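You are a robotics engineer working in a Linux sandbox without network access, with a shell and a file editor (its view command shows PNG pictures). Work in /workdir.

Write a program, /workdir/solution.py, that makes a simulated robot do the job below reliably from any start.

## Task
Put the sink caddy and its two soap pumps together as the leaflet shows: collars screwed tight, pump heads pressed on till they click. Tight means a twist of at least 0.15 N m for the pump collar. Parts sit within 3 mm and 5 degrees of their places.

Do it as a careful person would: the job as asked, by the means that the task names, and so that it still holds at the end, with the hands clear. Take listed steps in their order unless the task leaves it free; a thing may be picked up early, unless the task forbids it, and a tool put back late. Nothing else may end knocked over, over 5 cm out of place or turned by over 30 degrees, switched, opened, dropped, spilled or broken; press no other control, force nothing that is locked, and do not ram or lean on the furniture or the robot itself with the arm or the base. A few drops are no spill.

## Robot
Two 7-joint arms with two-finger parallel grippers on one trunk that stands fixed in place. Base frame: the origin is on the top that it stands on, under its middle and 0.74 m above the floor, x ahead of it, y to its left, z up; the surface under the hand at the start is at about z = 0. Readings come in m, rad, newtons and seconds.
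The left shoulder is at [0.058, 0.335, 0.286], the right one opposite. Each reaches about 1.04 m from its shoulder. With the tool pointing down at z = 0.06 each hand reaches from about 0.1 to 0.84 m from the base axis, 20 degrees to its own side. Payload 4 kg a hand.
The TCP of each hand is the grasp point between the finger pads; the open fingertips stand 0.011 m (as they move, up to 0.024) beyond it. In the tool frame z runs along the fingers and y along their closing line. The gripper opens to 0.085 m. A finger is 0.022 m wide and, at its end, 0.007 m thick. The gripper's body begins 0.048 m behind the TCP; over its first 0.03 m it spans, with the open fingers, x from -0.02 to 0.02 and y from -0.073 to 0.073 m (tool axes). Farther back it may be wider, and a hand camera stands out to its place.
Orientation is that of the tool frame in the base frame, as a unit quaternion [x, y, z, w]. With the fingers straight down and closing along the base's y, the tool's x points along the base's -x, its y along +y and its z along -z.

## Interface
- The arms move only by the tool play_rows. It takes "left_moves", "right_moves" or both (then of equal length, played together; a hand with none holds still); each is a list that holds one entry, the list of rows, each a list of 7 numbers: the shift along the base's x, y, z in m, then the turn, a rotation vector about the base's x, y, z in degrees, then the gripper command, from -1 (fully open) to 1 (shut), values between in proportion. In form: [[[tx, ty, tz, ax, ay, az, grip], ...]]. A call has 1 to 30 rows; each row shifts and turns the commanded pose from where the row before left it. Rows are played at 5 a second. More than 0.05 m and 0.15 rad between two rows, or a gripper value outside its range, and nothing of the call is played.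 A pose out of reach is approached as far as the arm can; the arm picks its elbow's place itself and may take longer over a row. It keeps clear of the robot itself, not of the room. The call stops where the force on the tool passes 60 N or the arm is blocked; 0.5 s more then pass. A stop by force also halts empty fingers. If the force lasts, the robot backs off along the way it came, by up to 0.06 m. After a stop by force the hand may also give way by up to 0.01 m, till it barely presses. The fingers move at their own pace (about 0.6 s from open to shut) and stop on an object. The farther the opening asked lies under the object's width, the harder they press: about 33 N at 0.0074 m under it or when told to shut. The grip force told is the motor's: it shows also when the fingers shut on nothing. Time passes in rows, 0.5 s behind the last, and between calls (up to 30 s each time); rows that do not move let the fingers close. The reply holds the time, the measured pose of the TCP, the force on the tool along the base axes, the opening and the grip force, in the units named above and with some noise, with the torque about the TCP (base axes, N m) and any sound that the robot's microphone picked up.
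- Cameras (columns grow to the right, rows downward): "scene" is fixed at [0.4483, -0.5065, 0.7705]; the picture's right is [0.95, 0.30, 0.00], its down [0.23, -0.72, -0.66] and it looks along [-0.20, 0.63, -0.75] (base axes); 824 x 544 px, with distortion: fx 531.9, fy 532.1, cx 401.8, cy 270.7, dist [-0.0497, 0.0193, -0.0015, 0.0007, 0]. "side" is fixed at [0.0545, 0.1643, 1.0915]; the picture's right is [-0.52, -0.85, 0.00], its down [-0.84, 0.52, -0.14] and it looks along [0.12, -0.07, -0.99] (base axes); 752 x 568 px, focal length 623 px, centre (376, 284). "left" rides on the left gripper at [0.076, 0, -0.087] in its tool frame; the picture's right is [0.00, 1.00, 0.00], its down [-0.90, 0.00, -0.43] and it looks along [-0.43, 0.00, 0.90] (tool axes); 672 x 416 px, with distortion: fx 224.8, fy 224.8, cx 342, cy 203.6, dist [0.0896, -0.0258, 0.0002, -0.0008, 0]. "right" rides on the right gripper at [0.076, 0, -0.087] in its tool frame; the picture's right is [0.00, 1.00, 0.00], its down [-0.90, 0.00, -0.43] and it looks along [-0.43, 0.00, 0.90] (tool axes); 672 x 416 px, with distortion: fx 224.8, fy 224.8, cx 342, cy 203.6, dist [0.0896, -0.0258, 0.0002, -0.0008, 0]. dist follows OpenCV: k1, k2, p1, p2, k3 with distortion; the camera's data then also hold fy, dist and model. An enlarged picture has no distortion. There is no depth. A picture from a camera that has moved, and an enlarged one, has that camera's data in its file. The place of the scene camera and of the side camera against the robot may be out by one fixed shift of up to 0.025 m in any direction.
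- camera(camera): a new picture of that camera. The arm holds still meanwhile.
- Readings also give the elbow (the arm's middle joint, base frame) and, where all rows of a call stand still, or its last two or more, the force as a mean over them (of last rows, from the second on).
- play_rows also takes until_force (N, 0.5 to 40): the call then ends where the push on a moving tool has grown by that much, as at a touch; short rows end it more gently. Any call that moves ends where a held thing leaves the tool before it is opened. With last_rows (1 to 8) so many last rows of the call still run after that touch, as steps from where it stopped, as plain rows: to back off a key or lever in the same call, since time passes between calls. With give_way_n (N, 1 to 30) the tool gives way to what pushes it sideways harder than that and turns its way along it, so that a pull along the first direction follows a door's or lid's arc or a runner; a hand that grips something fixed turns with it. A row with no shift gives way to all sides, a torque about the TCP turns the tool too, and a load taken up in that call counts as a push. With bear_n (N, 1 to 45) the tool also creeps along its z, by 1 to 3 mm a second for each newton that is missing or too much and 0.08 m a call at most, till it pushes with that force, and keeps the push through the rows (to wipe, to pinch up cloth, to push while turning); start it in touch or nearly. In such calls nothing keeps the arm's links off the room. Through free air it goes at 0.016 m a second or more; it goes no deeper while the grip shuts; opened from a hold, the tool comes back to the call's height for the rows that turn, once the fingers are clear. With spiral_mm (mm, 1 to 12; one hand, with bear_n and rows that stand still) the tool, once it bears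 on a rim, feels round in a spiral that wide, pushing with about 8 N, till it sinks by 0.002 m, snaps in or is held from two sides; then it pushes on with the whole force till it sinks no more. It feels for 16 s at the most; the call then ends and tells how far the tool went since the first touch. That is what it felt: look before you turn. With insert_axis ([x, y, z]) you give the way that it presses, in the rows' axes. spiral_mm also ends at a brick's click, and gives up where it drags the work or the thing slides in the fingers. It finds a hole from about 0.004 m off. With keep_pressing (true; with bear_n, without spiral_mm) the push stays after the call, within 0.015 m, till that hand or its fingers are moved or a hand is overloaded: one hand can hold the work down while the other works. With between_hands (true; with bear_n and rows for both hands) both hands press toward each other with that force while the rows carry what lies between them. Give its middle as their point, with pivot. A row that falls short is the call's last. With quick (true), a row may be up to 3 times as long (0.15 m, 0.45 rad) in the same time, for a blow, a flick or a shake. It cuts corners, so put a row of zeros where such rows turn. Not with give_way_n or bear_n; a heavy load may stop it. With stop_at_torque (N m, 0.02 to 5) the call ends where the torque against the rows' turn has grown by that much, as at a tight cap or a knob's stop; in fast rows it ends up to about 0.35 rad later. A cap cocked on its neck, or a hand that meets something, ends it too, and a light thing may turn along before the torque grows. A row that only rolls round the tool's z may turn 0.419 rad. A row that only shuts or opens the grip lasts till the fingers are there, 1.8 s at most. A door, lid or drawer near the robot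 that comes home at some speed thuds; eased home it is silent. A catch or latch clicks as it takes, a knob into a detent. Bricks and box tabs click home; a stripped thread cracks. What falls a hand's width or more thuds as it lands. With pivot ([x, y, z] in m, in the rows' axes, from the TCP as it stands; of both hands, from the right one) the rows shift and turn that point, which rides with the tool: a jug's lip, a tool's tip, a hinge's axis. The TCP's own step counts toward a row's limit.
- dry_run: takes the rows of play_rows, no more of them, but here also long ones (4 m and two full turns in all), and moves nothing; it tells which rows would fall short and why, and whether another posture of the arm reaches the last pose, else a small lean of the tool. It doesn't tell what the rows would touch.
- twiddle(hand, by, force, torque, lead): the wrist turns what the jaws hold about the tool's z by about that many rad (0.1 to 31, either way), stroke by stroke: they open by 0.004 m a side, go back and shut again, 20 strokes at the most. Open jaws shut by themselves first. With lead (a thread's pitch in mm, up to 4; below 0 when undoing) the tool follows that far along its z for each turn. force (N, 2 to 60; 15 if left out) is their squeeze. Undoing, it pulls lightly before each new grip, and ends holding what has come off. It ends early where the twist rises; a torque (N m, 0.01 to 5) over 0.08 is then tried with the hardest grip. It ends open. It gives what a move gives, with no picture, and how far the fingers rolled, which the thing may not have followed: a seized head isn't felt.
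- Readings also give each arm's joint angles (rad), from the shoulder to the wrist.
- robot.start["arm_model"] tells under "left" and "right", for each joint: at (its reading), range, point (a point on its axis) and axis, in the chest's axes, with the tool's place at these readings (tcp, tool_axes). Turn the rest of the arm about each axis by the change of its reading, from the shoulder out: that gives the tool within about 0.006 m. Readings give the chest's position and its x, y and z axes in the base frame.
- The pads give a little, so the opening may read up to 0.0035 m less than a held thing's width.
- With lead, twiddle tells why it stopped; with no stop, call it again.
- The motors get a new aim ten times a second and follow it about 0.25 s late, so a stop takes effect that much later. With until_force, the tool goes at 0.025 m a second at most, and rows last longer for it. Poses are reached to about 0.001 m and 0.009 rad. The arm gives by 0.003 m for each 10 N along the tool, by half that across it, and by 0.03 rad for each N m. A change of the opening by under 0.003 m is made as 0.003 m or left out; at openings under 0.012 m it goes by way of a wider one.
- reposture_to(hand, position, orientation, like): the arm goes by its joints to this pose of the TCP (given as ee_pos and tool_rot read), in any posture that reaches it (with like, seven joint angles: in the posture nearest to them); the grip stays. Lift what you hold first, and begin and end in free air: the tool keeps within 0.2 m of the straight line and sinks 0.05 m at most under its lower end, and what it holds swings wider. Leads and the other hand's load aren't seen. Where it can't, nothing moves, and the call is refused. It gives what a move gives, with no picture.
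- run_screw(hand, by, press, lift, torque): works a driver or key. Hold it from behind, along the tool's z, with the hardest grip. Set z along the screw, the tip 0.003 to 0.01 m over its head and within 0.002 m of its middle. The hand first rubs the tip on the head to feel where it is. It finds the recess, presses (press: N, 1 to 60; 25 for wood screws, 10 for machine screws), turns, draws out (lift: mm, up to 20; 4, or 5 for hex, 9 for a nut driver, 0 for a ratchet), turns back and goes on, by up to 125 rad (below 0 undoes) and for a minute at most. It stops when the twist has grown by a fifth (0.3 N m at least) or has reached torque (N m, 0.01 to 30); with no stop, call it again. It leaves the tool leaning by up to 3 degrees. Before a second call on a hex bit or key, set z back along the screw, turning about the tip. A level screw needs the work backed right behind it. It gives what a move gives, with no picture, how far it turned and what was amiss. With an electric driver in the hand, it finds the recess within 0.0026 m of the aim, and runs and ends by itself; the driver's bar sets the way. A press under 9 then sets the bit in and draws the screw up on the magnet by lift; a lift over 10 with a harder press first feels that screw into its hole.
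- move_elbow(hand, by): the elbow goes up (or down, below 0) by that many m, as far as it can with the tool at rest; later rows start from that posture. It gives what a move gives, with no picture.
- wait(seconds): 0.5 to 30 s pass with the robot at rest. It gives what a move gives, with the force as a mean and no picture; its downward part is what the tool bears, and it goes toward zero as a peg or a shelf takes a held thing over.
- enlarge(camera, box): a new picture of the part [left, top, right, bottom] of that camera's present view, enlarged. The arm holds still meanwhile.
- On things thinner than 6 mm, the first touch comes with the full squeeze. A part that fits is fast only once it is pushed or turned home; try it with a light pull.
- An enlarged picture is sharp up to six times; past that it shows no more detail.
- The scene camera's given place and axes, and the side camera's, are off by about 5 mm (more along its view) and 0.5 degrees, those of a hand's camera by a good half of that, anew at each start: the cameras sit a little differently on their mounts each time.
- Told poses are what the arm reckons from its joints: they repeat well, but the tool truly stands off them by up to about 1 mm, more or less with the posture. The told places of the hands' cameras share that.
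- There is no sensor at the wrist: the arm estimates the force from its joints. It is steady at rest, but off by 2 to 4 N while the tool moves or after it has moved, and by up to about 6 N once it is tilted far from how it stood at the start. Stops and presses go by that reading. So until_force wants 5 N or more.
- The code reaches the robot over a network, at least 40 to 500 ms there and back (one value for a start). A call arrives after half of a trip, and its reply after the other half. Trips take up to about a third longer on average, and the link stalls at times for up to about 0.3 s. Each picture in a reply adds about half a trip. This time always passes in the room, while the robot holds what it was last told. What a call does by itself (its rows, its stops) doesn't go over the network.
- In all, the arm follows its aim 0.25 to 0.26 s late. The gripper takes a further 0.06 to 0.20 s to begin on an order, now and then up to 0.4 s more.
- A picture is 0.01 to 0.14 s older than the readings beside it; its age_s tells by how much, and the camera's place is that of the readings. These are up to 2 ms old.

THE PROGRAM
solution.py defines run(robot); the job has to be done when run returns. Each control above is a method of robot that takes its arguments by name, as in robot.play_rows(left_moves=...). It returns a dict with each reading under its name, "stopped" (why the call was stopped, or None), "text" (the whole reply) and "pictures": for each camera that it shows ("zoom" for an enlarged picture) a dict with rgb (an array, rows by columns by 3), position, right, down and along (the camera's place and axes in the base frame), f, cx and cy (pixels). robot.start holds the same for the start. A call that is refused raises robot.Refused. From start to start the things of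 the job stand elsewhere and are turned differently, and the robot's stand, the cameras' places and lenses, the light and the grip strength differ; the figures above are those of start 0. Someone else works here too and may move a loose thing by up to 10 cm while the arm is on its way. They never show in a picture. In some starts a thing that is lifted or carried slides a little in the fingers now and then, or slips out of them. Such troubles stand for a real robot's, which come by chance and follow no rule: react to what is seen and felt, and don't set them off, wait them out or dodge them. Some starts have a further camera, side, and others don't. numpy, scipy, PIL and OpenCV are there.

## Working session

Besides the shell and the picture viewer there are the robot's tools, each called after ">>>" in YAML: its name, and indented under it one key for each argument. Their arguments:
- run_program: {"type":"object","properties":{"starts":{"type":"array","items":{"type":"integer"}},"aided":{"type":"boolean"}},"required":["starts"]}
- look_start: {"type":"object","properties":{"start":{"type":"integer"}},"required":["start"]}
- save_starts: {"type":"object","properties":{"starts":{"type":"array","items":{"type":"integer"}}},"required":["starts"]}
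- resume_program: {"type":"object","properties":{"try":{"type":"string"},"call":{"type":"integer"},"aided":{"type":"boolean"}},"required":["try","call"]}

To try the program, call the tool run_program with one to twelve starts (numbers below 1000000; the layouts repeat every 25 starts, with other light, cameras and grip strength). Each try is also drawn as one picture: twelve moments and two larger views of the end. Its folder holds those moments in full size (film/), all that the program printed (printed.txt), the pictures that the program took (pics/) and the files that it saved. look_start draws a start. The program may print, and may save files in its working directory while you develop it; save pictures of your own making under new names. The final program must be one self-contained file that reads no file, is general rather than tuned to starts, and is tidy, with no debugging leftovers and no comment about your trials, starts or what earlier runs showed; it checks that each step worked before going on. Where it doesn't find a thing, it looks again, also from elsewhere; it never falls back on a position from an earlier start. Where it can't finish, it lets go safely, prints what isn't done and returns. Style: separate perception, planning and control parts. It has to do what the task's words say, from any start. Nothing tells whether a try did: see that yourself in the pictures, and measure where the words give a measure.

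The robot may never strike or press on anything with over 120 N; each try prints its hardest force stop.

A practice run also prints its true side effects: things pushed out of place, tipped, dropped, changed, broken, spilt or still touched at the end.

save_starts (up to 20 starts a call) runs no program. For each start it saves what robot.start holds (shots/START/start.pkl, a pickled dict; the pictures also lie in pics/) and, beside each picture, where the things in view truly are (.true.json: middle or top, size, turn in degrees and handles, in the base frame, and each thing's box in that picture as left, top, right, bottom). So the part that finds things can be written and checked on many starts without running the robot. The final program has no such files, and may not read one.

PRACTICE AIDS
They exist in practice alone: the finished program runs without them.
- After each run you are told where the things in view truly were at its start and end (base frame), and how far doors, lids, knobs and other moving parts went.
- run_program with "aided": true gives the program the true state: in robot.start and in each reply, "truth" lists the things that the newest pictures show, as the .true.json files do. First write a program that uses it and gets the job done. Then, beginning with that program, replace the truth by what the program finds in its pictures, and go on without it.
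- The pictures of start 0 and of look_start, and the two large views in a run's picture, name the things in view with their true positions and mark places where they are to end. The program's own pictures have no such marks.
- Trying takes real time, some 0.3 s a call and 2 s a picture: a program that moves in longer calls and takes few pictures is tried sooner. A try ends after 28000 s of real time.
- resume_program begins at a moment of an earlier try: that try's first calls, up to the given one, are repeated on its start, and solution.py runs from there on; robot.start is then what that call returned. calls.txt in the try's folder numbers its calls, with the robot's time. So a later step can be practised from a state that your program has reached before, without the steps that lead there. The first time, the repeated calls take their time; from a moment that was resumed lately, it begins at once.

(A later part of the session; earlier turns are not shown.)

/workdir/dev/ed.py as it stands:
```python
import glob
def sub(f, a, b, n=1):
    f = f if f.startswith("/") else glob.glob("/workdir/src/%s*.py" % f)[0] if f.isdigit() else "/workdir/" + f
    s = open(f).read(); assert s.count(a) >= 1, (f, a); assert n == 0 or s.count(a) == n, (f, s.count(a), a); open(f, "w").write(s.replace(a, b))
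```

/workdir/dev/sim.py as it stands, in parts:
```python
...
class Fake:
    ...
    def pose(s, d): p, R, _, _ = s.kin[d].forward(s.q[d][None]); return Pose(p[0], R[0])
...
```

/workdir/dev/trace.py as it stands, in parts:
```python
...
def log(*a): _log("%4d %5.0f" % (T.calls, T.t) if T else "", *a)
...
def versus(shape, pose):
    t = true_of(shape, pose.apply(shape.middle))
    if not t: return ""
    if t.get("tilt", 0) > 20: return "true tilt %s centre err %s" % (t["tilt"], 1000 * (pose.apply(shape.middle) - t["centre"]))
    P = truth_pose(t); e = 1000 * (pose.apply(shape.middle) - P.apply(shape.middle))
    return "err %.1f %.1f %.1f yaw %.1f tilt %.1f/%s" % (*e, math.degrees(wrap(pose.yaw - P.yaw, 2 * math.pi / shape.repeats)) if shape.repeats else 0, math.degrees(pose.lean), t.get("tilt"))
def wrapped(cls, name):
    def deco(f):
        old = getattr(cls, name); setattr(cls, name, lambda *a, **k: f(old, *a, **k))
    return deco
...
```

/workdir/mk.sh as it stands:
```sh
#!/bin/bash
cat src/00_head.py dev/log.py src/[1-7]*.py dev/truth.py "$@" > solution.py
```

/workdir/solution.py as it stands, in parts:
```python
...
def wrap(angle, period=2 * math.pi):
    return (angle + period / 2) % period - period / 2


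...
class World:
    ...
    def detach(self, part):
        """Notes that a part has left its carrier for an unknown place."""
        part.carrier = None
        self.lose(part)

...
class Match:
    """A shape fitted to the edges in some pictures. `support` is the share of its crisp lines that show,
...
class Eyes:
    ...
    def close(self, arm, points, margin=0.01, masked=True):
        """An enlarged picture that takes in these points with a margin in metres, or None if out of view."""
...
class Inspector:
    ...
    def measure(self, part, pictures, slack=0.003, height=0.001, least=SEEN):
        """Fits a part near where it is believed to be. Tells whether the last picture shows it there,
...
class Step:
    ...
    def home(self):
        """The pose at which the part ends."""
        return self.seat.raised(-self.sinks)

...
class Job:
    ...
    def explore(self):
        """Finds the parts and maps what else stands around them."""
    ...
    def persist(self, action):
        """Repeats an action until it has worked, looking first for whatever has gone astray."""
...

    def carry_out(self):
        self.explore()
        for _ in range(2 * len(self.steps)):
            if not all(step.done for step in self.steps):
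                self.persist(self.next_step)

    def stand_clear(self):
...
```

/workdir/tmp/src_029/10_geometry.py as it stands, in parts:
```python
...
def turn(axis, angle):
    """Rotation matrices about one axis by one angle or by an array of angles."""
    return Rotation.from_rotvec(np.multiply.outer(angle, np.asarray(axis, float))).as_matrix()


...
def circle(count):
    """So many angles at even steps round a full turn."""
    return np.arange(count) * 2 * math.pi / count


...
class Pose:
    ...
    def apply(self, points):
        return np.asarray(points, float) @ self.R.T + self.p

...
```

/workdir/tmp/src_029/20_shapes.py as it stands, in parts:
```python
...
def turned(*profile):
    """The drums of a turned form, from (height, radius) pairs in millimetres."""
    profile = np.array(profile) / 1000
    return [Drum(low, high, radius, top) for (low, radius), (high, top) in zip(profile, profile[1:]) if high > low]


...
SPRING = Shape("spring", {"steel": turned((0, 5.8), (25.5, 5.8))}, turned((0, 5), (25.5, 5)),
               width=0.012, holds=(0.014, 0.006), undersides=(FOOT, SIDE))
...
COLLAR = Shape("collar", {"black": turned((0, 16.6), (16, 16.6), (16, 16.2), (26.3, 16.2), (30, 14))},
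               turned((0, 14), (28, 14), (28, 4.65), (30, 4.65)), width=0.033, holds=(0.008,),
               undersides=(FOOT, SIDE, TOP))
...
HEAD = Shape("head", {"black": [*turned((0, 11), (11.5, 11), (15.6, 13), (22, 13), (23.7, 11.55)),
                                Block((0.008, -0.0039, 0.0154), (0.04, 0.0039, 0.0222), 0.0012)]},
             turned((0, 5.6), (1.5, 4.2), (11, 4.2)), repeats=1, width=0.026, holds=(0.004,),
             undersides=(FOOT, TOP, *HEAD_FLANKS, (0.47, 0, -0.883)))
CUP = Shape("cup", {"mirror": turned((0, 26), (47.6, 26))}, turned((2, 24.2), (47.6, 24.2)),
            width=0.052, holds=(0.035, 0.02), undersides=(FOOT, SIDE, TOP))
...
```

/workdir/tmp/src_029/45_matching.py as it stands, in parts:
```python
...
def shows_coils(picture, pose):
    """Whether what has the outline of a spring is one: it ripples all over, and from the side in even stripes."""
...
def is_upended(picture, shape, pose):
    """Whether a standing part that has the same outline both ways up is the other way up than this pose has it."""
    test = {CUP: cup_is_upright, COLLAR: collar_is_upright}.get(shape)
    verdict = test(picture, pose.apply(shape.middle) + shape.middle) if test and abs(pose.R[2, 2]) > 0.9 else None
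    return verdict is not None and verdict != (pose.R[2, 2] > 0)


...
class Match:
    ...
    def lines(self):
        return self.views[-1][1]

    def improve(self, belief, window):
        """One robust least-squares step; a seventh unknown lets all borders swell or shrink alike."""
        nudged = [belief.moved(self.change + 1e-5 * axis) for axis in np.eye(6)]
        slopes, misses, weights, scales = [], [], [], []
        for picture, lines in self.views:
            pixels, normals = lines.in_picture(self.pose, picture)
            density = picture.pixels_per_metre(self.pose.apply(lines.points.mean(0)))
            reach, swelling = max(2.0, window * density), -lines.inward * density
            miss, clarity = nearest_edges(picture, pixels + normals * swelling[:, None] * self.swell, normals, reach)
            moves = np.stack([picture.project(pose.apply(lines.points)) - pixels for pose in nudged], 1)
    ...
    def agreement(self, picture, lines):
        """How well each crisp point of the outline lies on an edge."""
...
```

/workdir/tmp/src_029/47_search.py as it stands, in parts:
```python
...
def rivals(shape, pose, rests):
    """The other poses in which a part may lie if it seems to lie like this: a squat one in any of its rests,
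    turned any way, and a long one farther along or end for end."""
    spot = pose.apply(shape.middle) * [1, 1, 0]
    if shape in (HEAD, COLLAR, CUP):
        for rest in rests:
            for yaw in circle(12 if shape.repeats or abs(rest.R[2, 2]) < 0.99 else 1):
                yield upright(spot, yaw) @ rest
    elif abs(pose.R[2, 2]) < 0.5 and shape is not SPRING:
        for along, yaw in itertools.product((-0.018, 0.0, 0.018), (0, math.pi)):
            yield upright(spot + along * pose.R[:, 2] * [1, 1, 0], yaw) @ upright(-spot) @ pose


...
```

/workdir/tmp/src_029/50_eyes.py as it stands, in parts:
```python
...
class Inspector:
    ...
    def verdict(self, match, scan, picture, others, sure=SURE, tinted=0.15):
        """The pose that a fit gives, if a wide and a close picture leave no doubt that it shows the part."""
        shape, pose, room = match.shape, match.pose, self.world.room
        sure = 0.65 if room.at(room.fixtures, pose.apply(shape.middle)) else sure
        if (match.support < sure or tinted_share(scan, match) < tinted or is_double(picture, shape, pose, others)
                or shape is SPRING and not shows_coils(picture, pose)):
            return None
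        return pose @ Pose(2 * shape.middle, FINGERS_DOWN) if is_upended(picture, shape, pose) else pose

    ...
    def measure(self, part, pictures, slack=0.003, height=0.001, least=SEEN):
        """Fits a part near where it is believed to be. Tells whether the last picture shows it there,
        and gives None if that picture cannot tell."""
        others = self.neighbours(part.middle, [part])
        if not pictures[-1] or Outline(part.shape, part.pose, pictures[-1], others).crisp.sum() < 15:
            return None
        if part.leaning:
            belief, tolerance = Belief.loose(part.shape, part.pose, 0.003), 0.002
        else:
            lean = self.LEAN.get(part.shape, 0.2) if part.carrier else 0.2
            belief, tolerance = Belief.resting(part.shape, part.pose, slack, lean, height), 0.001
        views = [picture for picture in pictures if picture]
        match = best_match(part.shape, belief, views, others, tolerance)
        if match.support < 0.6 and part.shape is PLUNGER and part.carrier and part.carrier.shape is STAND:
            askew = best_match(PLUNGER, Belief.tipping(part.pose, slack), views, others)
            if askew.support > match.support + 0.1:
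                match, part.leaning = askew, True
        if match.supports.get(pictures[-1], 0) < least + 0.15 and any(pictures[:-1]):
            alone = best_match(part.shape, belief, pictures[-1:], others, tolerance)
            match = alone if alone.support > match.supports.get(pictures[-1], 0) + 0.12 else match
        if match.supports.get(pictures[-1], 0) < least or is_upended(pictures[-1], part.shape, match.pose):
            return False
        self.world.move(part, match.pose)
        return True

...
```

```bash
cd /workdir; python3 - <<'E'
import sys; sys.path.insert(0,"dev")
from ed import sub
sub("45", '''        return self.views[-1][1]

''', '''        return self.views[-1][1]

    @property
    def misses_spout(self):
        """Whether a head's spout fails to show where the fit has it. The round cap alone fits at any turn."""
        picture, lines = self.views[-1]
        spout = np.hypot(*lines.points[lines.crisp, :2].T) > 0.016
        return (self.shape is HEAD and spout.sum() > 7
                and self.agreement(picture, lines)[spout].sum() < 0.3 * lines.weights[spout].sum())

''')
sub("47", '''    turned any way, and a long one farther along or end for end."""
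    spot = pose.apply(shape.middle) * [1, 1, 0]
    if shape in (HEAD, COLLAR, CUP):
''', '''    turned any way, and a long one farther along or end for end. A head on its pump has no rest but may be turned."""
    spot = pose.apply(shape.middle) * [1, 1, 0]
    if shape is HEAD and not rests:
        yield from map(pose.spun, circle(12))
    elif shape in (HEAD, COLLAR, CUP):
''')
sub("50", '''                or shape is SPRING and not shows_coils(picture, pose)):
''', '''                or match.misses_spout or shape is SPRING and not shows_coils(picture, pose)):
''')
sub("50", '''        if match.supports.get(pictures[-1], 0) < least or is_upended(pictures[-1], part.shape, match.pose):
            return False
''', '''        if (match.supports.get(pictures[-1], 0) < least or match.misses_spout
                or is_upended(pictures[-1], part.shape, match.pose)):
            return False
''')
E
grep -n "def spun" -A4 src/10_geometry.py; cat src/65_views.py; cat src/70_control.py
```

```text
57:    def spun(self, angle):
58-        """Turned about its own z axis."""
59-        return Pose(self.p, self.R @ turn(UP, angle))
60-
61-    def step_to(self, other):


# ======================================================================================
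# Planning: where to look
# ======================================================================================

class Survey:
    """Chooses where to look next, so that the table within reach gets seen from several sides."""

    HEIGHT = 0.34

    def __init__(self, world, planner, eyes):
        self.world, self.planner = world, planner
        ground = world.room.ground[::3, ::3].reshape(-1, 3)
        reach = np.min([np.linalg.norm((ground - s)[:, :2], axis=1) for s in world.shoulders], 0)
        self.spots = ground[(reach < 0.8) & (world.robot_distance(ground + UP * 0.02) > 0.01)]
        self.looks, self.used = np.zeros(len(self.spots)), set()
        self.options = []
        for arm in planner.arms:
            lens, camera = eyes.lenses[arm], eyes.mounts[arm]
            for bearing in np.radians(np.arange(-140, 141, 20)):
                for reach, side in itertools.product((0.19, 0.38, 0.47, 0.56), (-1.8, -0.9, 0, 0.9, 1.8)):
                    p = arm.kinematics.shoulder * [1, 1, 0] + heading(bearing) * reach + UP * self.HEIGHT
                    pose = Pose(p, tool_axes(bearing + side))
                    self.options.append((arm, pose, self.shown(lens, eyes.where(arm, self.spots, pose), pose @ camera)))

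    def shown(self, lens, pixels, camera):
        """Which spots a picture shows above the fingers, steeply enough and past the robot's own body."""
        toward = camera.p - self.spots
        shown = lens.inside(pixels, 12) & (pixels[:, 1] < lens.size[1] * 0.56) & (unit(toward)[:, 2] > 0.66)
        rays = self.spots[shown, None] + toward[shown, None] * np.linspace(0.08, 0.8, 8)[:, None]
        shown[shown] = self.world.robot_distance(rays).min(1) > 0.01
        return shown

    def begin_anew(self):
        self.looks[:] = 0
        self.used.clear()

    def note(self, picture):
        pixels = picture.project(self.spots)
        self.looks += self.shown(picture, pixels, picture.camera) & ~picture.lookup(picture.hidden, pixels)

    def distance_from(self, parts):
        return spatial.distance.cdist(self.spots[:, :2], [part.middle[:2] for part in parts]).min(1)

    def best_views(self, interest, wanted, least=5.0):
        """Views, best first, that add at least so much, for an interest in each spot and a number of looks wanted."""
        room = self.world.room
        near_table = room.at(grown(room.table, 3), self.spots)
        unknown = room.at(room.votes.sum(0) == 0, self.spots) & (self.spots @ room.wall[0] < room.wall[1])
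        worth = interest * (near_table * (self.looks < wanted) * 0.4 ** self.looks + 0.1 * unknown * ~near_table)
        off_table = room.off_table(np.array([pose.p for _, pose, _ in self.options]))
        rated = []
        for index, (arm, pose, shown) in enumerate(self.options):
            gain, overhang = worth[shown].sum(), 0.02 if pose.p @ room.wall[0] > 0.1 else 0.15
            if index not in self.used and gain > least and off_table[index] < overhang:
                effort = 0.3 * np.linalg.norm(pose.p - arm.pose.p) + 0.02 * np.abs(pose.R - arm.pose.R).sum()
                rated.append((gain * (1 - effort), index))
        for _, index in sorted(rated, reverse=True):
            arm, pose, _ = self.options[index]
            if self.planner.strain(arm, [pose], WIDEST_OPENING, arm.load, other_arm=True)[0] < 0.5:
                self.used.add(index)
                yield arm, pose


# ======================================================================================
# Control: one arm
# ======================================================================================

class OutOfReach(Trouble):
    """The arm did not get to where it was sent."""


class Slipped(Trouble):
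    """The held part left the fingers."""


class Arm:
    """Drives one arm and keeps track of its readings and of what it holds."""

    FELL_SHORT = "it fell short of its aim"

    def __init__(self, robot, side):
        self.robot, self.side = robot, side
        self.kinematics = Kinematics(robot.start, side)
        self.held = self.in_hand = self.span = None
        self.squeeze, self.sounds, self.swaying = -1.0, "", False
        self.read(robot.start)

    def read(self, reply):
        reading = {key[len(self.side) + 1:]: value for key, value in reply.items() if key.startswith(self.side)}
        self.pose = Pose(reading["ee_pos"], Rotation.from_quat(reading["tool_rot"]).as_matrix())
        self.joints, self.opening = np.array(reading["joint angles"]), reading["gripper_width"]
        self.sounds += "".join(line for line in reply["text"].splitlines() if line.startswith("heard"))
        if self.held and self.opening < self.span - 0.005:
            name = self.let_go().shape.name
            raise Slipped(f"the {name} slipped out of the {self.side} hand")
        return reply

    @property
    def carried(self):
        """The pose of the held part."""
        return self.pose @ self.in_hand

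    @property
    def load(self):
        """The corners of the held part in the tool frame."""
        return self.in_hand.apply(self.held.shape.corners) if self.held else None

    def let_go(self):
        """Notes that the part is no longer held, and where it was last."""
        part, self.held = self.held, None
        part.pose = self.carried
        return part

    def rows_through(self, poses, step):
        rows, last = [], self.pose
        for pose in poses:
            shift, spin = last.step_to(pose)
            count = max(1, math.ceil(max(np.linalg.norm(shift) / step, np.linalg.norm(spin) / min(0.14, 8 * step))))
            rows += [[*(shift / count).tolist(), *np.degrees(spin / count).tolist(), self.squeeze]] * count
            last = pose
        return rows

    def play(self, rows, **options):
        """Plays rows and tells why they did not get to their end, if they did not."""
        for first in range(0, len(rows), 30):
            batch, aim = rows[first:first + 30], self.pose
            for row in batch:
                aim = Pose(aim.p + row[:3], Rotation.from_rotvec(row[3:6], degrees=True).as_matrix() @ aim.R)
            self.swaying = np.abs(np.array(batch)[-2:, :6]).max() > 1e-6
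            reply = self.read(self.robot.play_rows(**{self.side + "_moves": [batch]}, **options))
            shift, spin = self.pose.step_to(aim)
            if reply["stopped"] or np.linalg.norm(shift) > 0.006 or np.linalg.norm(spin) > 0.05:
                return reply["stopped"] or self.FELL_SHORT
        return None

    def move(self, *poses, step=0.03):
        """Straight moves through free air."""
        stopped = self.play(self.rows_through(poses, step))
        if stopped == self.FELL_SHORT and (len(poses) == 1 or math.dist(self.pose.p, poses[-1].p) < 0.02):
            stopped = self.play(self.rows_through(poses[-1:], step))
        if stopped:
            raise OutOfReach(f"the {self.side} arm was stopped: {stopped}")

    def settle(self, goal):
        """A straight move that is then put right, to end exactly at the goal."""
        for _ in range(3):
            shift, spin = self.pose.step_to(goal)
            if np.linalg.norm(shift) > 0.0003 or np.linalg.norm(spin) > 0.004:
                self.move(goal, goal, goal, step=0.02)

    def steady(self):
        """Lets the arm come to rest; a move's last reading is taken a little before that."""
        if self.swaying:
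            self.rest(0.5)

    def follow(self, corners, goal):
        """Follows a path that is straight in the joints between its corners.

        Rows lead only the tool, so a stretch on which the elbow would stray is gone by the joints."""
        ends = [a + (b - a) * (k + 1) / count for a, b in zip(corners, corners[1:])
                for count in [1 + int(abs(b[0] - a[0]) / 1.3)] for k in range(count)]
        for end in ends:
            path = np.linspace(self.joints, end, 40)
            p, R, _, _ = self.kinematics.forward(path)
            last = goal if end is ends[-1] else Pose(p[-1], R[-1])
            if self.kinematics.drift(path) < 0.35 or not self.reposture(last, end):
                spin = Rotation.from_matrix(R[1:] @ R[:-1].transpose(0, 2, 1)).magnitude()
                shift = np.linalg.norm(np.diff(p, axis=0), axis=1)
                effort = np.r_[0, np.cumsum(np.maximum(shift / 0.04, spin / 0.13))]
                marks = np.linspace(0, effort[-1], math.ceil(effort[-1]) + 2)[1:]
                shares = np.interp(marks, effort, np.linspace(0, 1, 40))
                p, R, _, _ = self.kinematics.forward(path[0] + shares[:, None] * (end - path[0]))
                self.move(*(Pose(*pose) for pose in zip(p[:-1], R[:-1])), last, step=0.048)

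    def reposture(self, goal, joints):
        """Goes to a pose by the joints; tells whether the robot took that on."""
        try:
            reply = self.robot.reposture_to(hand=self.side, position=goal.p.tolist(), like=joints.tolist(),
                                            orientation=Rotation.from_matrix(goal.R).as_quat().tolist())
        except self.robot.Refused:
            return False
        self.swaying = True
        if self.read(reply)["stopped"] or np.linalg.norm(self.pose.p - goal.p) > 0.012:
            raise OutOfReach(f"the {self.side} arm was stopped on its way: {reply['stopped']}")
        return True

    def feel(self, *poses, force=6.0, step=0.0025):
        """Moves until the tool touches something; tells whether it did."""
        return self.play(self.rows_through(poses, step), until_force=force) is not None

    def wiggle_in(self):
        """Bears down on a rim and feels round for the way in."""
        self.play([[0, 0, 0, 0, 0, 0, self.squeeze]] * 2, bear_n=8, spiral_mm=3, insert_axis=[0, 0, -1])

    def roll(self, angle):
        """Turns the hand about its own axis."""
        count = 1 + int(abs(angle) / 0.4)
        stopped = self.play([[0, 0, 0, *np.degrees(self.pose.R[:, 2] * angle / count).tolist(), self.squeeze]] * count)
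        if stopped:
            raise OutOfReach(f"the {self.side} hand could not turn: {stopped}")

    def twist(self, angle, torque, lead):
        """Turns what is between the fingers and ends open. Gives how far they rolled and why they stopped."""
        reply = self.read(self.robot.twiddle(hand=self.side, by=angle, force=15, torque=torque, lead=lead))
        self.squeeze = self.command_for(self.opening)
        return reply["fingers rolled"], reply["stopped"]

    @staticmethod
    def command_for(opening):
        return float(np.clip(1 - 2 * opening / WIDEST_OPENING, -1, 1))

    def set_opening(self, opening):
        if self.squeeze != self.command_for(opening):
            self.squeeze = self.command_for(opening)
            self.play([[0, 0, 0, 0, 0, 0, self.squeeze]])

    def rest(self, seconds):
        self.swaying = False
        self.read(self.robot.wait(seconds=seconds))
```

```bash
cd /workdir; python3 - <<'E'
import sys; sys.path.insert(0,"dev")
from ed import sub
sub("75", '''    def carry_out(self):
        self.explore()
        for _ in range(2 * len(self.steps)):
            if not all(step.done for step in self.steps):
                self.persist(self.next_step)
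''', '''    def work_through(self):
        for _ in range(2 * len(self.steps)):
            if not all(step.done for step in self.steps):
                self.persist(self.next_step)

    def review(self):
        """Looks once more at the heads, which a later step or a falling part may have turned."""
        for step in self.steps:
            if step.done and step.shape is HEAD:
                picture = self.eyes.close(self.planner.working, step.part.exposed)
                if self.inspector.measure(step.part, [picture], 0.002) is False:
                    self.world.detach(step.part)
                step.done = step.part.known and step.is_home

    def carry_out(self):
        self.explore()
        self.work_through()
        self.review()
        self.work_through()
''')
E
cat >> dev/trace.py <<'E'
@wrapped(Job, "review")
def _(old, self):
    log("REVIEW"); old(self)
    log("   review", [(s.done, s.part and "%.1f" % math.degrees(wrap(s.part.pose.yaw - s.home.yaw))) for s in self.steps if s.shape is HEAD])
_misses = Match.misses_spout.fget
def _m(self):
    r = _misses(self)
    if r: log("   MISSES SPOUT sup %.2f" % self.support, versus(self.shape, self.pose))
    return r
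Match.misses_spout = property(_m)
E
./mk.sh dev/trace.py; python3 -m py_compile solution.py; cat lg.sh lq.sh
```

```text
#!/bin/bash
# lg.sh RUN [from call] [to call] : compact log
f=$(ls -d runs/$1*)/log.txt
awk -v a=${2:-0} -v b=${3:-99999} '($3+0>=a && $3+0<=b) && $3 ~ /^[0-9]+$/' $f | cut -c12- | sed -e 's/  */ /g' -e 's/stopped: stopped in row [0-9]* ([a-z]* hand): /STOP /' -e 's/the force on the tool changed by as much as was asked[^{]*/touch /' | cut -c1-${W:-150}
#!/bin/bash
# quiet log: no weak bear_out lines, no routes
W=${W:-140} ./lg.sh "$@" | awk '!/route |HEARD|SHUT/ { if ($0 ~ /bear_out/) { match($0, /\[.[0-9.]+/); s = substr($0, RSTART + 2, RLENGTH - 2); if (s + 0 <= 0.5 || $1 == last) next; last = $1 } print }'
```

>>> run_program:
  starts: [12,17,37,42]
  aided: true

```text
start 12: the program ran to its end; ended at 1532 s after 1019 calls; force stops 0; side effects: none; picture: runs/030_start12/film.png
truly, at the start (base frame, m): sink caddy middle [0.265, -0.419, 0.018], turned -96.0 degrees; amber soap bottle middle [0.551, -0.7, 0.052], turned -132.0 degrees; pump barrel middle [0.348, -0.786, 0.072], turned -169.0 degrees; pump spring middle [0.386, -0.471, 0.013], turned -180.0 degrees; pump plunger middle [0.26, -0.803, 0.041], turned -169.0 degrees; green soap bottle middle [0.341, -0.588, 0.052], turned -114.0 degrees; pump barrel middle [0.305, -0.794, 0.072], turned -169.0 degrees; pump spring middle [0.122, -0.721, 0.013], turned -69.0 degrees; pump plunger middle [0.221, -0.81, 0.041], turned -169.0 degrees; brush cup middle [0.374, -0.23, 0.024], turned -102.0 degrees; pot brush middle [0.252, -0.257, 0.041], turned 160.0 degrees; pump collar middle [0.431, -0.389, 0.015], turned -56.0 degrees; pump head middle [0.166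, -0.598, 0.012], turned 15.0 degrees; pump collar middle [0.494, -0.795, 0.015], turned 106.0 degrees; pump head middle [0.238, -0.59, 0.012], turned 171.0 degrees; thumb nut middle [0.385, -0.054, 0.008], turned 180.0 degrees
truly, at the end (base frame, m): sink caddy middle [0.026, -0.697, 0.018], turned 148.0 degrees; amber soap bottle middle [0.091, -0.737, 0.06], turned -120.0 degrees; pump barrel middle [-0.039, -0.657, 0.071], turned -172.0 degrees; pump spring middle [0.092, -0.736, 0.095], turned 151.0 degrees; pump plunger middle [-0.038, -0.657, 0.135], turned -165.0 degrees; green soap bottle middle [-0.038, -0.657, 0.06], turned -122.0 degrees; pump barrel middle [0.092, -0.737, 0.071], turned 159.0 degrees; pump plunger middle [0.092, -0.736, 0.135], turned -149.0 degrees; brush cup middle [0.027, -0.697, 0.032], turned -41.0 degrees; pot brush middle [0.027, -0.697, 0.053], turned -2.0 degrees; pump collar middle [-0.038, -0.657, 0.114], turned -83.0 degrees; pump head middle [-0.031, -0.645, 0.161], turned 148.0 degrees; pump collar middle [0.091, -0.737, 0.114], turned 116.0 degrees; pump head middle [0.099, -0.725, 0.162], turned 148.0 degrees; drip stand middle [0.284, -0.798, 0.038], turned -79.0 degrees; fan grille middle [0.294, 0.652, 0.015], turned -75.0 degrees
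Setback: the caddy is not where it was.
Setback: not found: caddy.
Setback: the amber bottle has swung in the fingers.
Setback: the caddy is not where it was.
Setback: no hand can get at the spring for the green bottle.
Setback: the brush is not where it was.
All steps are done.

start 17: the program ran to its end; ended at 1205 s after 746 calls; force stops 0; side effects: none; picture: runs/030_start17/film.png
truly, at the start (base frame, m): sink caddy middle [0.293, -0.381, 0.018], turned 114.0 degrees; amber soap bottle middle [0.462, -0.381, 0.052], turned -118.0 degrees; pump barrel middle [0.327, -0.56, 0.072], turned -178.0 degrees; pump spring middle [0.12, -0.018, 0.013], turned 161.0 degrees; pump plunger middle [0.237, -0.563, 0.041], turned -178.0 degrees; green soap bottle middle [0.279, -0.682, 0.052], turned -121.0 degrees; pump barrel middle [0.283, -0.562, 0.072], turned -178.0 degrees; pump spring middle [0.482, -0.536, 0.013], turned -33.0 degrees; pump plunger middle [0.197, -0.565, 0.041], turned -178.0 degrees; brush cup middle [0.129, -0.183, 0.024], turned -55.0 degrees; pot brush middle [0.213, -0.198, 0.041], turned -132.0 degrees; pump collar middle [0.287, -0.135, 0.015], turned 75.0 degrees; pump head middle [0.427, -0.539, 0.012], turned -102.0 degrees; pump collar middle [0.358, -0.691, 0.015], turned 131.0 degrees; pump head middle [0.034, -0.56, 0.012], turned 60.0 degrees; leaflet middle [0.541, -0.069, 0.133], turned -94.0 degrees
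truly, at the end (base frame, m): sink caddy middle [0.293, -0.381, 0.018], turned 114.0 degrees; amber soap bottle middle [0.324, -0.452, 0.06], turned -65.0 degrees; pump barrel middle [0.324, -0.452, 0.071], turned 175.0 degrees; pump spring middle [0.264, -0.313, 0.095], turned -101.0 degrees; pump plunger middle [0.263, -0.313, 0.135], turned -174.0 degrees; green soap bottle middle [0.263, -0.312, 0.06], turned -65.0 degrees; pump barrel middle [0.264, -0.312, 0.071], turned -176.0 degrees; pump spring middle [0.324, -0.452, 0.095], turned -34.0 degrees; pump plunger middle [0.325, -0.452, 0.135], turned -178.0 degrees; brush cup middle [0.294, -0.381, 0.032], turned -61.0 degrees; pot brush middle [0.294, -0.383, 0.053], turned -157.0 degrees; pump collar middle [0.263, -0.312, 0.114], turned 57.0 degrees; pump head middle [0.337, -0.446, 0.161], turned 115.0 degrees; pump collar middle [0.324, -0.452, 0.114], turned 123.0 degrees; pump head middle [0.276, -0.307, 0.161], turned 114.0 degrees; fan grille middle [0.294, 0.852, 0.015], turned -75.0 degrees
Setback: the head is not where it was.
Setback: the head is not where it was.
All steps are done.

start 37: the program ran to its end; ended at 716 s after 479 calls; force stops 0; side effects: none; picture: runs/030_start37/film.png
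truly, at the start (base frame, m): sink caddy middle [0.265, -0.419, 0.018], turned -96.0 degrees; amber soap bottle middle [0.551, -0.7, 0.052], turned -132.0 degrees; pump barrel middle [0.348, -0.786, 0.072], turned -169.0 degrees; pump spring middle [0.386, -0.471, 0.013], turned -180.0 degrees; pump plunger middle [0.26, -0.803, 0.041], turned -169.0 degrees; green soap bottle middle [0.341, -0.588, 0.052], turned -114.0 degrees; pump barrel middle [0.305, -0.794, 0.072], turned -169.0 degrees; pump spring middle [0.122, -0.721, 0.013], turned -69.0 degrees; pump plunger middle [0.221, -0.81, 0.041], turned -169.0 degrees; brush cup middle [0.374, -0.23, 0.024], turned -102.0 degrees; pot brush middle [0.252, -0.257, 0.041], turned 160.0 degrees; pump collar middle [0.431, -0.389, 0.015], turned -56.0 degrees; pump head middle [0.166, -0.598, 0.012], turned 15.0 degrees; pump collar middle [0.494, -0.795, 0.015], turned 106.0 degrees; pump head middle [0.238, -0.59, 0.012], turned 171.0 degrees; drip stand middle [0.284, -0.798, 0.038], turned -79.0 degrees
truly, at the end (base frame, m): sink caddy middle [0.135, -0.858, 0.025], turned 161.0 degrees; amber soap bottle middle [0.204, -0.891, 0.066], turned -109.0 degrees; pump barrel middle [0.35, -0.785, 0.072], turned -170.0 degrees; pump spring middle [0.386, -0.471, 0.013], turned -180.0 degrees; pump plunger middle [0.263, -0.82, 0.028], turned -177.0 degrees; green soap bottle middle [0.341, -0.588, 0.052], turned -114.0 degrees; pump barrel middle [0.307, -0.793, 0.072], turned -170.0 degrees; pump spring middle [0.124, -0.717, 0.013], turned -59.0 degrees; pump plunger middle [0.241, -0.804, 0.032], turned -78.0 degrees; brush cup middle [0.374, -0.23, 0.024], turned -102.0 degrees; pot brush middle [0.252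, -0.257, 0.041], turned 160.0 degrees; pump collar middle [0.431, -0.389, 0.015], turned -56.0 degrees; pump head middle [0.166, -0.598, 0.012], turned 15.0 degrees; pump collar middle [0.494, -0.795, 0.015], turned 106.0 degrees; pump head middle [0.238, -0.59, 0.012], turned 171.0 degrees; drip stand middle [0.285, -0.796, 0.038], turned -80.0 degrees
Setback: the caddy is not where it was.
Setback: the amber bottle is not in its seat.
Setback: the amber bottle is not where it was.
Setback: not found: caddy.
Setback: not found: caddy.
Setback: not found: caddy.
Cannot go on: too many setbacks.
Not done: amber bottle, green bottle, barrel for the amber bottle, barrel for the green bottle, spring for the amber bottle, spring for the green bottle, plunger for the amber bottle, plunger for the green bottle, collar for the amber bottle, collar for the green bottle, head for the amber bottle, head for the green bottle, cup, brush

start 42: the program ran to its end; ended at 1135 s after 691 calls; force stops 0; side effects: none; picture: runs/030_start42/film.png
truly, at the start (base frame, m): sink caddy middle [0.294, -0.381, 0.018], turned 114.0 degrees; amber soap bottle middle [0.462, -0.381, 0.052], turned -118.0 degrees; pump barrel middle [0.327, -0.56, 0.072], turned -178.0 degrees; pump spring middle [0.12, -0.018, 0.013], turned 161.0 degrees; pump plunger middle [0.237, -0.563, 0.041], turned -178.0 degrees; green soap bottle middle [0.279, -0.682, 0.052], turned -121.0 degrees; pump barrel middle [0.283, -0.562, 0.072], turned -178.0 degrees; pump spring middle [0.482, -0.536, 0.013], turned -33.0 degrees; pump plunger middle [0.197, -0.565, 0.041], turned -178.0 degrees; brush cup middle [0.129, -0.183, 0.024], turned -55.0 degrees; pot brush middle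 [0.213, -0.198, 0.041], turned -132.0 degrees; pump collar middle [0.287, -0.135, 0.015], turned 75.0 degrees; pump head middle [0.427, -0.539, 0.012], turned -102.0 degrees; pump collar middle [0.358, -0.691, 0.015], turned 131.0 degrees; pump head middle [0.035, -0.56, 0.012], turned 60.0 degrees; leaflet middle [0.541, -0.069, 0.133], turned -94.0 degrees
truly, at the end (base frame, m): sink caddy middle [0.294, -0.381, 0.018], turned 113.0 degrees; amber soap bottle middle [0.264, -0.312, 0.06], turned -155.0 degrees; pump barrel middle [0.264, -0.312, 0.071], turned -155.0 degrees; pump spring middle [0.264, -0.312, 0.095], turned -104.0 degrees; pump plunger middle [0.324, -0.452, 0.135], turned 174.0 degrees; green soap bottle middle [0.324, -0.451, 0.06], turned -157.0 degrees; pump barrel middle [0.324, -0.451, 0.071], turned -167.0 degrees; pump spring middle [0.325, -0.452, 0.095], turned -37.0 degrees; pump plunger middle [0.264, -0.312, 0.135], turned -169.0 degrees; brush cup middle [0.293, -0.381, 0.032], turned 31.0 degrees; pot brush middle [0.293, -0.381, 0.053], turned -138.0 degrees; pump collar middle [0.264, -0.312, 0.114], turned 58.0 degrees; pump head middle [0.252, -0.317, 0.161], turned -66.0 degrees; pump collar middle [0.324, -0.451, 0.114], turned 116.0 degrees; pump head middle [0.312, -0.457, 0.161], turned -65.0 degrees; fan grille middle [0.294, 0.852, 0.015], turned -75.0 degrees
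Setback: the head is not where it was.
All steps are done.
```

```bash
cd /workdir; W=170 ./lq.sh 030_start37 | awk 'NR>20' | head -120
```

```text
 66 59 scan p058 right [ 0.44 -0.3297 0.34 ]
 68 64 scan p059 right [ 0.2496 -0.6593 0.3398]
 68 64 carved 8 (array([1., 0., 0.]), np.float64(0.76))
 68 64 site [ 0.2644 -0.4179 -0.0006] 84 inf
 68 64 site [ 0.2644 -0.4179 -0.0006] -96 inf
 68 64 site [ 0.1 -0.79 0. ] 75 2.2
 68 64 site [ 0.1 -0.79 0. ] -105 2.0
 68 64 dock get caddy right [ 0.2644 -0.4179 -0.0006] tilt -30 cost 2.5
 73 77 m078 measure caddy sup ['0.94'] change -0.0 0.3 0.4 0.0 0.1 -0.0 err -0.4 1.1 -0.2 yaw -0.4 tilt 0.2/0
 76 80 m079 measure caddy sup ['0.94', '0.95'] change -0.0 -0.1 0.0 -0.0 0.0 -0.0 err -0.5 1.2 -0.1 yaw -0.5 tilt 0.2/0
 81 89 grip caddy 0.0801
 83 92 dock put caddy right [ 0.1 -0.79 0. ] tilt -30 cost 1.0
 86 97 m080 measure_held caddy sup ['0.85'] change 0.0 0.0 -0.4 -0.1 -0.3 0.0 err 1.0 0.8 1.2 yaw 0.1 tilt 0.5/1
 86 97 m081 measure_held caddy sup ['0.85'] change 0.1 0.0 -0.5 -0.1 -0.4 0.0 err 1.0 0.6 1.3 yaw 0.1 tilt 0.5/1
 88 101 STOP touch {'until_force': 6.0} [ 0.0996 -0.7924 0.0413] F [-1.3, -1.1, -2.7]
 90 104 site [ 0.1 -0.79 0. ] 75 2.1
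 90 104 site [ 0.1 -0.79 0. ] -105 2.1
 90 104 STEP amber bottle rss 319 MB
 91 108 dock get amber bottle right [ 0.5504 -0.6987 -0. ] tilt -0 cost 0.2
 94 112 m082 measure amber bottle sup ['0.77'] change 0.8 0.3 -0.0 0.1 0.1 -0.4 err -0.1 0.4 -0.0 yaw -0.2 tilt 0.2/0
 97 115 m083 measure amber bottle sup ['0.70', '0.76'] change -0.1 0.0 0.1 -0.0 -0.0 0.1 err -0.1 0.5 0.1 yaw -0.1 tilt 0.2/0
 102 124 grip amber bottle 0.0521
 104 127 dock put amber bottle right [ 0.1197 -0.7166 0.008 ] tilt 0 cost 0.2
 109 133 m084 measure caddy sup ['0.54'] change -0.3 -4.0 0.2 -0.0 0.0 0.5 err -0.3 -2.0 0.2 yaw 0.5 tilt 0.0/8
 112 136 m085 measure caddy sup ['0.52', '0.40'] change -0.2 -0.6 0.0 0.0 -0.0 0.7 err 0.3 -2.2 0.2 yaw 1.2 tilt 0.0/8
 112 136 m086 measure caddy sup ['0.47'] change 0.3 0.9 0.2 -0.0 -0.0 -1.6 err -1.2 -1.8 0.4 yaw -1.1 tilt 0.0/8
 113 136 m087 measure_held amber bottle sup ['0.74'] change -0.3 0.1 1.2 -0.1 -0.5 0.1 err -0.1 0.8 -1.2 yaw 0.1 tilt 0.7/1
 113 136 m088 measure_held amber bottle sup ['0.76'] change -0.5 0.1 1.5 -0.1 -0.4 0.1 err -0.1 1.0 -1.4 yaw 0.1 tilt 0.7/1
 117 142 STOP touch {'until_force': 6.0} [ 0.1189 -0.7207 0.1231] F [-0.3, -0.4, 0.6]
 117 142 lower (0.034, -0.01) {'step': 0.003} left 32.7
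 119 161 STOP touch {'until_force': 6.0} [ 0.1177 -0.7205 0.1177] F [1.3, 1.3, 3.0]
 119 161 lower (None, -0.01) {'step': 0.003} left 27.3
 123 165 m089 measure caddy sup ['0.12'] change 0.7 0.8 0.0 -0.0 0.0 0.3 err 0.2 1.9 -100.7 yaw 0.5 tilt 0.0/7
 123 165 PRINT Setback: the caddy is not where it was.
 125 166 scan p069 right [ 0.1189 -0.7207 0.2175]
 130 171 scan p072 right [ 0.1411 -0.793 0.3397]
 136 178 scan p076 right [ 0.1418 -0.7926 0.34 ]
 141 184 scan p079 right [ 0.1418 -0.7929 0.3425]
 143 186 verdict caddy sup 0.45 tint 0.97 REJECTED
 147 189 scan p083 right [ 0.126 -0.7034 0.3379]
 149 191 verdict caddy sup 0.47 tint 1.00 REJECTED
 152 196 scan p086 right [ 0.2952 -0.7368 0.3399]
 154 199 m102 bear_out caddy sup ['0.51'] change -0.1 2.1 0.8 0.0 -0.0 1.4 err -0.7 0.8 0.8 yaw 0.4 tilt 0.0/11
 154 199 carved 14 (array([1., 0., 0.]), np.float64(0.73))
 154 199 dock put amber bottle right [ 0.38 -0.92 0. ] tilt 0 cost 0.4
 157 204 m103 measure_held amber bottle sup ['0.76'] change -0.5 -0.1 0.5 0.1 -0.7 -0.2 err 0.4 1.2 -1.3 yaw 0.1 tilt 0.7/1
 157 204 m104 measure_held amber bottle sup ['0.76'] change -0.6 -0.1 0.6 0.1 -0.8 -0.2 err 0.4 1.4 -1.4 yaw 0.1 tilt 0.8/1
 159 209 STOP touch {'until_force': 6.0} [ 0.3804 -0.9198 0.0809] F [0.2, 1.0, 1.5]
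 162 213 site [ 0.1333 -0.8592 0.0008] 159 2.0
 162 213 site [ 0.1333 -0.8592 0.0008] -21 2.2
 162 213 STEP amber bottle rss 331 MB
 163 219 dock get amber bottle right [ 0.38 -0.92 0. ] tilt 0 cost 0.3
 166 221 m105 measure amber bottle sup ['0.84'] change 0.8 0.3 0.0 0.2 0.0 0.1 err -0.2 1.3 0.0 yaw 0.1 tilt 0.2/0
 169 224 m106 measure amber bottle sup ['0.85', '0.78'] change 0.0 -0.0 -0.1 -0.0 0.1 0.1 err -0.2 1.2 -0.0 yaw 0.1 tilt 0.3/0
 174 234 grip amber bottle 0.0521
 176 236 dock put amber bottle right [ 0.2045 -0.886 0.0088] tilt 0 cost 0.1
 180 240 m107 measure caddy sup ['0.44'] change -1.5 -1.5 -0.9 0.0 0.0 0.1 err 0.0 2.8 -0.1 yaw 0.4 tilt 0.1/11
 183 243 m108 measure caddy sup ['0.30', '0.45'] change -1.1 -0.3 0.9 -0.0 -0.0 -0.1 err 1.1 3.1 0.8 yaw 0.4 tilt 0.0/11
 184 243 m109 measure_held amber bottle sup ['0.61'] change -0.1 0.0 0.3 0.1 0.2 -0.1 err 0.6 0.7 -0.4 yaw 0.7 tilt 0.5/0
 184 243 m110 measure_held amber bottle sup ['0.71'] change -0.2 -0.0 1.6 0.1 0.0 -0.0 err 0.7 0.9 -1.7 yaw 0.6 tilt 0.3/0
 188 250 STOP touch {'until_force': 6.0} [ 0.2058 -0.8868 0.1282] F [-0.4, 1.7, 1.0]
 188 250 lower (0.034, -0.01) {'step': 0.003} left 37.1
 189 254 STOP it sank and bears again, or is held from two sides; the com {'bear_n': 8, 'spiral_mm': 3, 'insert_axis': [0, 0, -1]} [ 0.203 -0.8893 0.1222] F [-0.3, 0.6, 0
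 190 257 STOP touch {'until_force': 6.0} [ 0.2034 -0.8892 0.1052] F [0.9, 0.2, 2.1]
 190 257 lower (None, -0.01) {'step': 0.003} left 14.1
 194 260 m111 measure caddy sup ['0.43'] change 2.3 -0.3 0.1 -0.0 -0.0 0.5 err -1.1 2.7 0.9 yaw 0.9 tilt 0.0/11
 197 263 m112 measure caddy sup ['0.50', '0.31'] change -0.6 1.9 1.2 -0.0 -0.0 -0.4 err 0.9 2.6 2.0 yaw 0.5 tilt 0.0/11
 197 263 m113 measure caddy sup ['0.47'] change -1.3 -0.5 -0.0 -0.0 0.0 -0.4 err -1.2 4.1 0.8 yaw 0.5 tilt 0.1/11
 198 263 m114 measure_held amber bottle sup ['0.61'] change -0.3 0.2 0.4 -0.0 -0.5 0.2 err 0.5 0.8 -2.0 yaw 0.4 tilt 0.4/1
 198 263 m115 measure_held amber bottle sup ['0.77'] change -0.2 0.1 0.2 -0.0 -1.2 0.2 err 0.6 1.0 -1.8 yaw 0.4 tilt 1.0/1
 202 270 STOP touch {'until_force': 6.0} [ 0.2042 -0.8838 0.1284] F [1.9, 0.8, 2.9]
 202 270 lower (0.034, -0.01) {'step': 0.003} left 37.0
 203 278 STOP it sank and bears again, or is held from two sides; the com {'bear_n': 8, 'spiral_mm': 3, 'insert_axis': [0, 0, -1]} [ 0.2022 -0.8859 0.1072] F [0.6, 0.8, 2
 204 280 STOP touch {'until_force': 6.0} [ 0.2023 -0.886 0.107 ] F [0.9, 0.7, 2.0]
 204 280 lower (None, -0.01) {'step': 0.003} left 15.7
 208 283 m116 measure caddy sup ['0.50'] change 0.8 2.1 0.9 -0.0 -0.0 0.2 err 0.7 1.8 1.8 yaw -0.3 tilt 0.0/11
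 211 286 m117 measure caddy sup ['0.39', '0.40'] change -0.3 0.1 0.1 -0.0 0.0 0.3 err 0.8 2.1 1.9 yaw -0.1 tilt 0.1/11
 211 286 m118 measure caddy sup ['0.46'] change -1.1 -1.1 -0.4 0.0 0.0 0.1 err -0.4 2.9 1.4 yaw -0.3 tilt 0.1/11
 212 286 m119 measure_held amber bottle sup ['0.75'] change -0.1 0.0 0.1 0.0 -0.2 -0.0 err 1.0 1.3 -2.3 yaw -0.1 tilt 0.1/0
 212 286 m120 measure_held amber bottle sup ['0.76'] change -0.1 0.0 0.1 0.0 -0.3 -0.0 err 1.0 1.3 -2.3 yaw -0.1 tilt 0.1/0
 216 293 STOP touch {'until_force': 6.0} [ 0.2054 -0.8854 0.1233] F [-0.9, -3.0, 1.7]
 216 293 lower (0.034, -0.01) {'step': 0.003} left 30.8
 217 303 STOP it sank and bears again, or is held from two sides; the com {'bear_n': 8, 'spiral_mm': 3, 'insert_axis': [0, 0, -1]} [ 0.204 -0.8909 0.0965] F [1.9, 1.0, 2.
 218 304 STOP touch {'until_force': 6.0} [ 0.2039 -0.8909 0.0964] F [1.8, 0.5, 2.0]
 218 304 lower (None, -0.01) {'step': 0.003} left 4.6
 223 309 m121 measure amber bottle sup ['0.31'] change -0.8 -1.5 0.7 -0.0 0.0 1.6 err 2.6 8.7 5.1 yaw 0.5 tilt 0.0/11
 224 311 confirm amber bottle [0.338 0.7473 5.2589] yaw -178.4
 224 311 PRINT Setback: the amber bottle is not in its seat.
 224 311 STEP amber bottle rss 331 MB
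 225 313 dock get amber bottle right [ 0.2066 -0.8823 0.0151] tilt 0 cost 0.0
 228 316 m122 measure amber bottle sup ['0.34'] change 1.1 0.0 0.0 0.0 -0.0 -0.8 err 3.1 9.7 5.2 yaw -0.2 tilt 0.0/11
 231 318 m123 measure amber bottle sup ['0.30', '0.29'] change -1.7 -1.2 -0.1 0.0 -0.0 -0.4 err 2.4 7.7 5.1 yaw -0.6 tilt 0.0/11
 231 318 m124 measure amber bottle sup ['0.28'] change -0.8 -0.7 -0.4 0.0 -0.0 -1.2 err 2.9 8.6 4.8 yaw -1.4 tilt 0.0/11
 231 318 PRINT Setback: the amber bottle is not where it was.
 234 321 scan p103 right [ 0.207 -0.8815 0.2155]
 237 324 scan p105 right [ 0.1567 -0.8814 0.3409]
 239 326 verdict caddy sup 0.47 tint 0.91 REJECTED
 241 329 scan p107 right [ 0.1559 -0.8817 0.3395]
 243 331 verdict caddy sup 0.46 tint 0.89 REJECTED
 245 334 scan p109 right [ 0.1578 -0.8813 0.3396]
 247 336 scan p110 right [ 0.1414 -0.7929 0.3403]
 251 342 scan p112 right [ 0.2497 -0.6592 0.3403]
 253 345 scan p113 right [ 0.4168 -0.4599 0.3399]
 255 348 scan p114 right [ 0.2054 -0.4517 0.3403]
 259 353 scan p116 right [ 0.2497 -0.6594 0.3396]
 266 366 scan p120 right [ 0.2054 -0.2083 0.3402]
 268 371 scan p121 right [0.34 0.1555 0.3401]
 270 374 scan p122 left [0.3518 0.5735 0.34 ]
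 272 377 scan p123 right [0.3398 0.1538 0.3402]
 274 380 scan p124 left [0.294 0.7383 0.3402]
 276 382 scan p125 right [0.489 0.0302 0.3398]
 278 385 scan p126 left [0.2955 0.7366 0.3396]
 280 390 scan p127 right [-0.0227 0.1327 0.3404]
 282 394 scan p128 left [0.5862 0.5205 0.3401]
 286 405 scan p129 right [ 0.1543 -0.4945 0.3396]
 290 410 scan p131 right [ 0.2505 -0.6598 0.3405]
 295 415 scan p134 right [ 0.1412 -0.793 0.3395]
 299 419 scan p136 right [ 0.1568 -0.8821 0.339 ]
 301 423 scan p137 right [ 0.1573 -0.8812 0.3404]
 303 426 scan p138 right [ 0.1414 -0.793 0.34 ]
```

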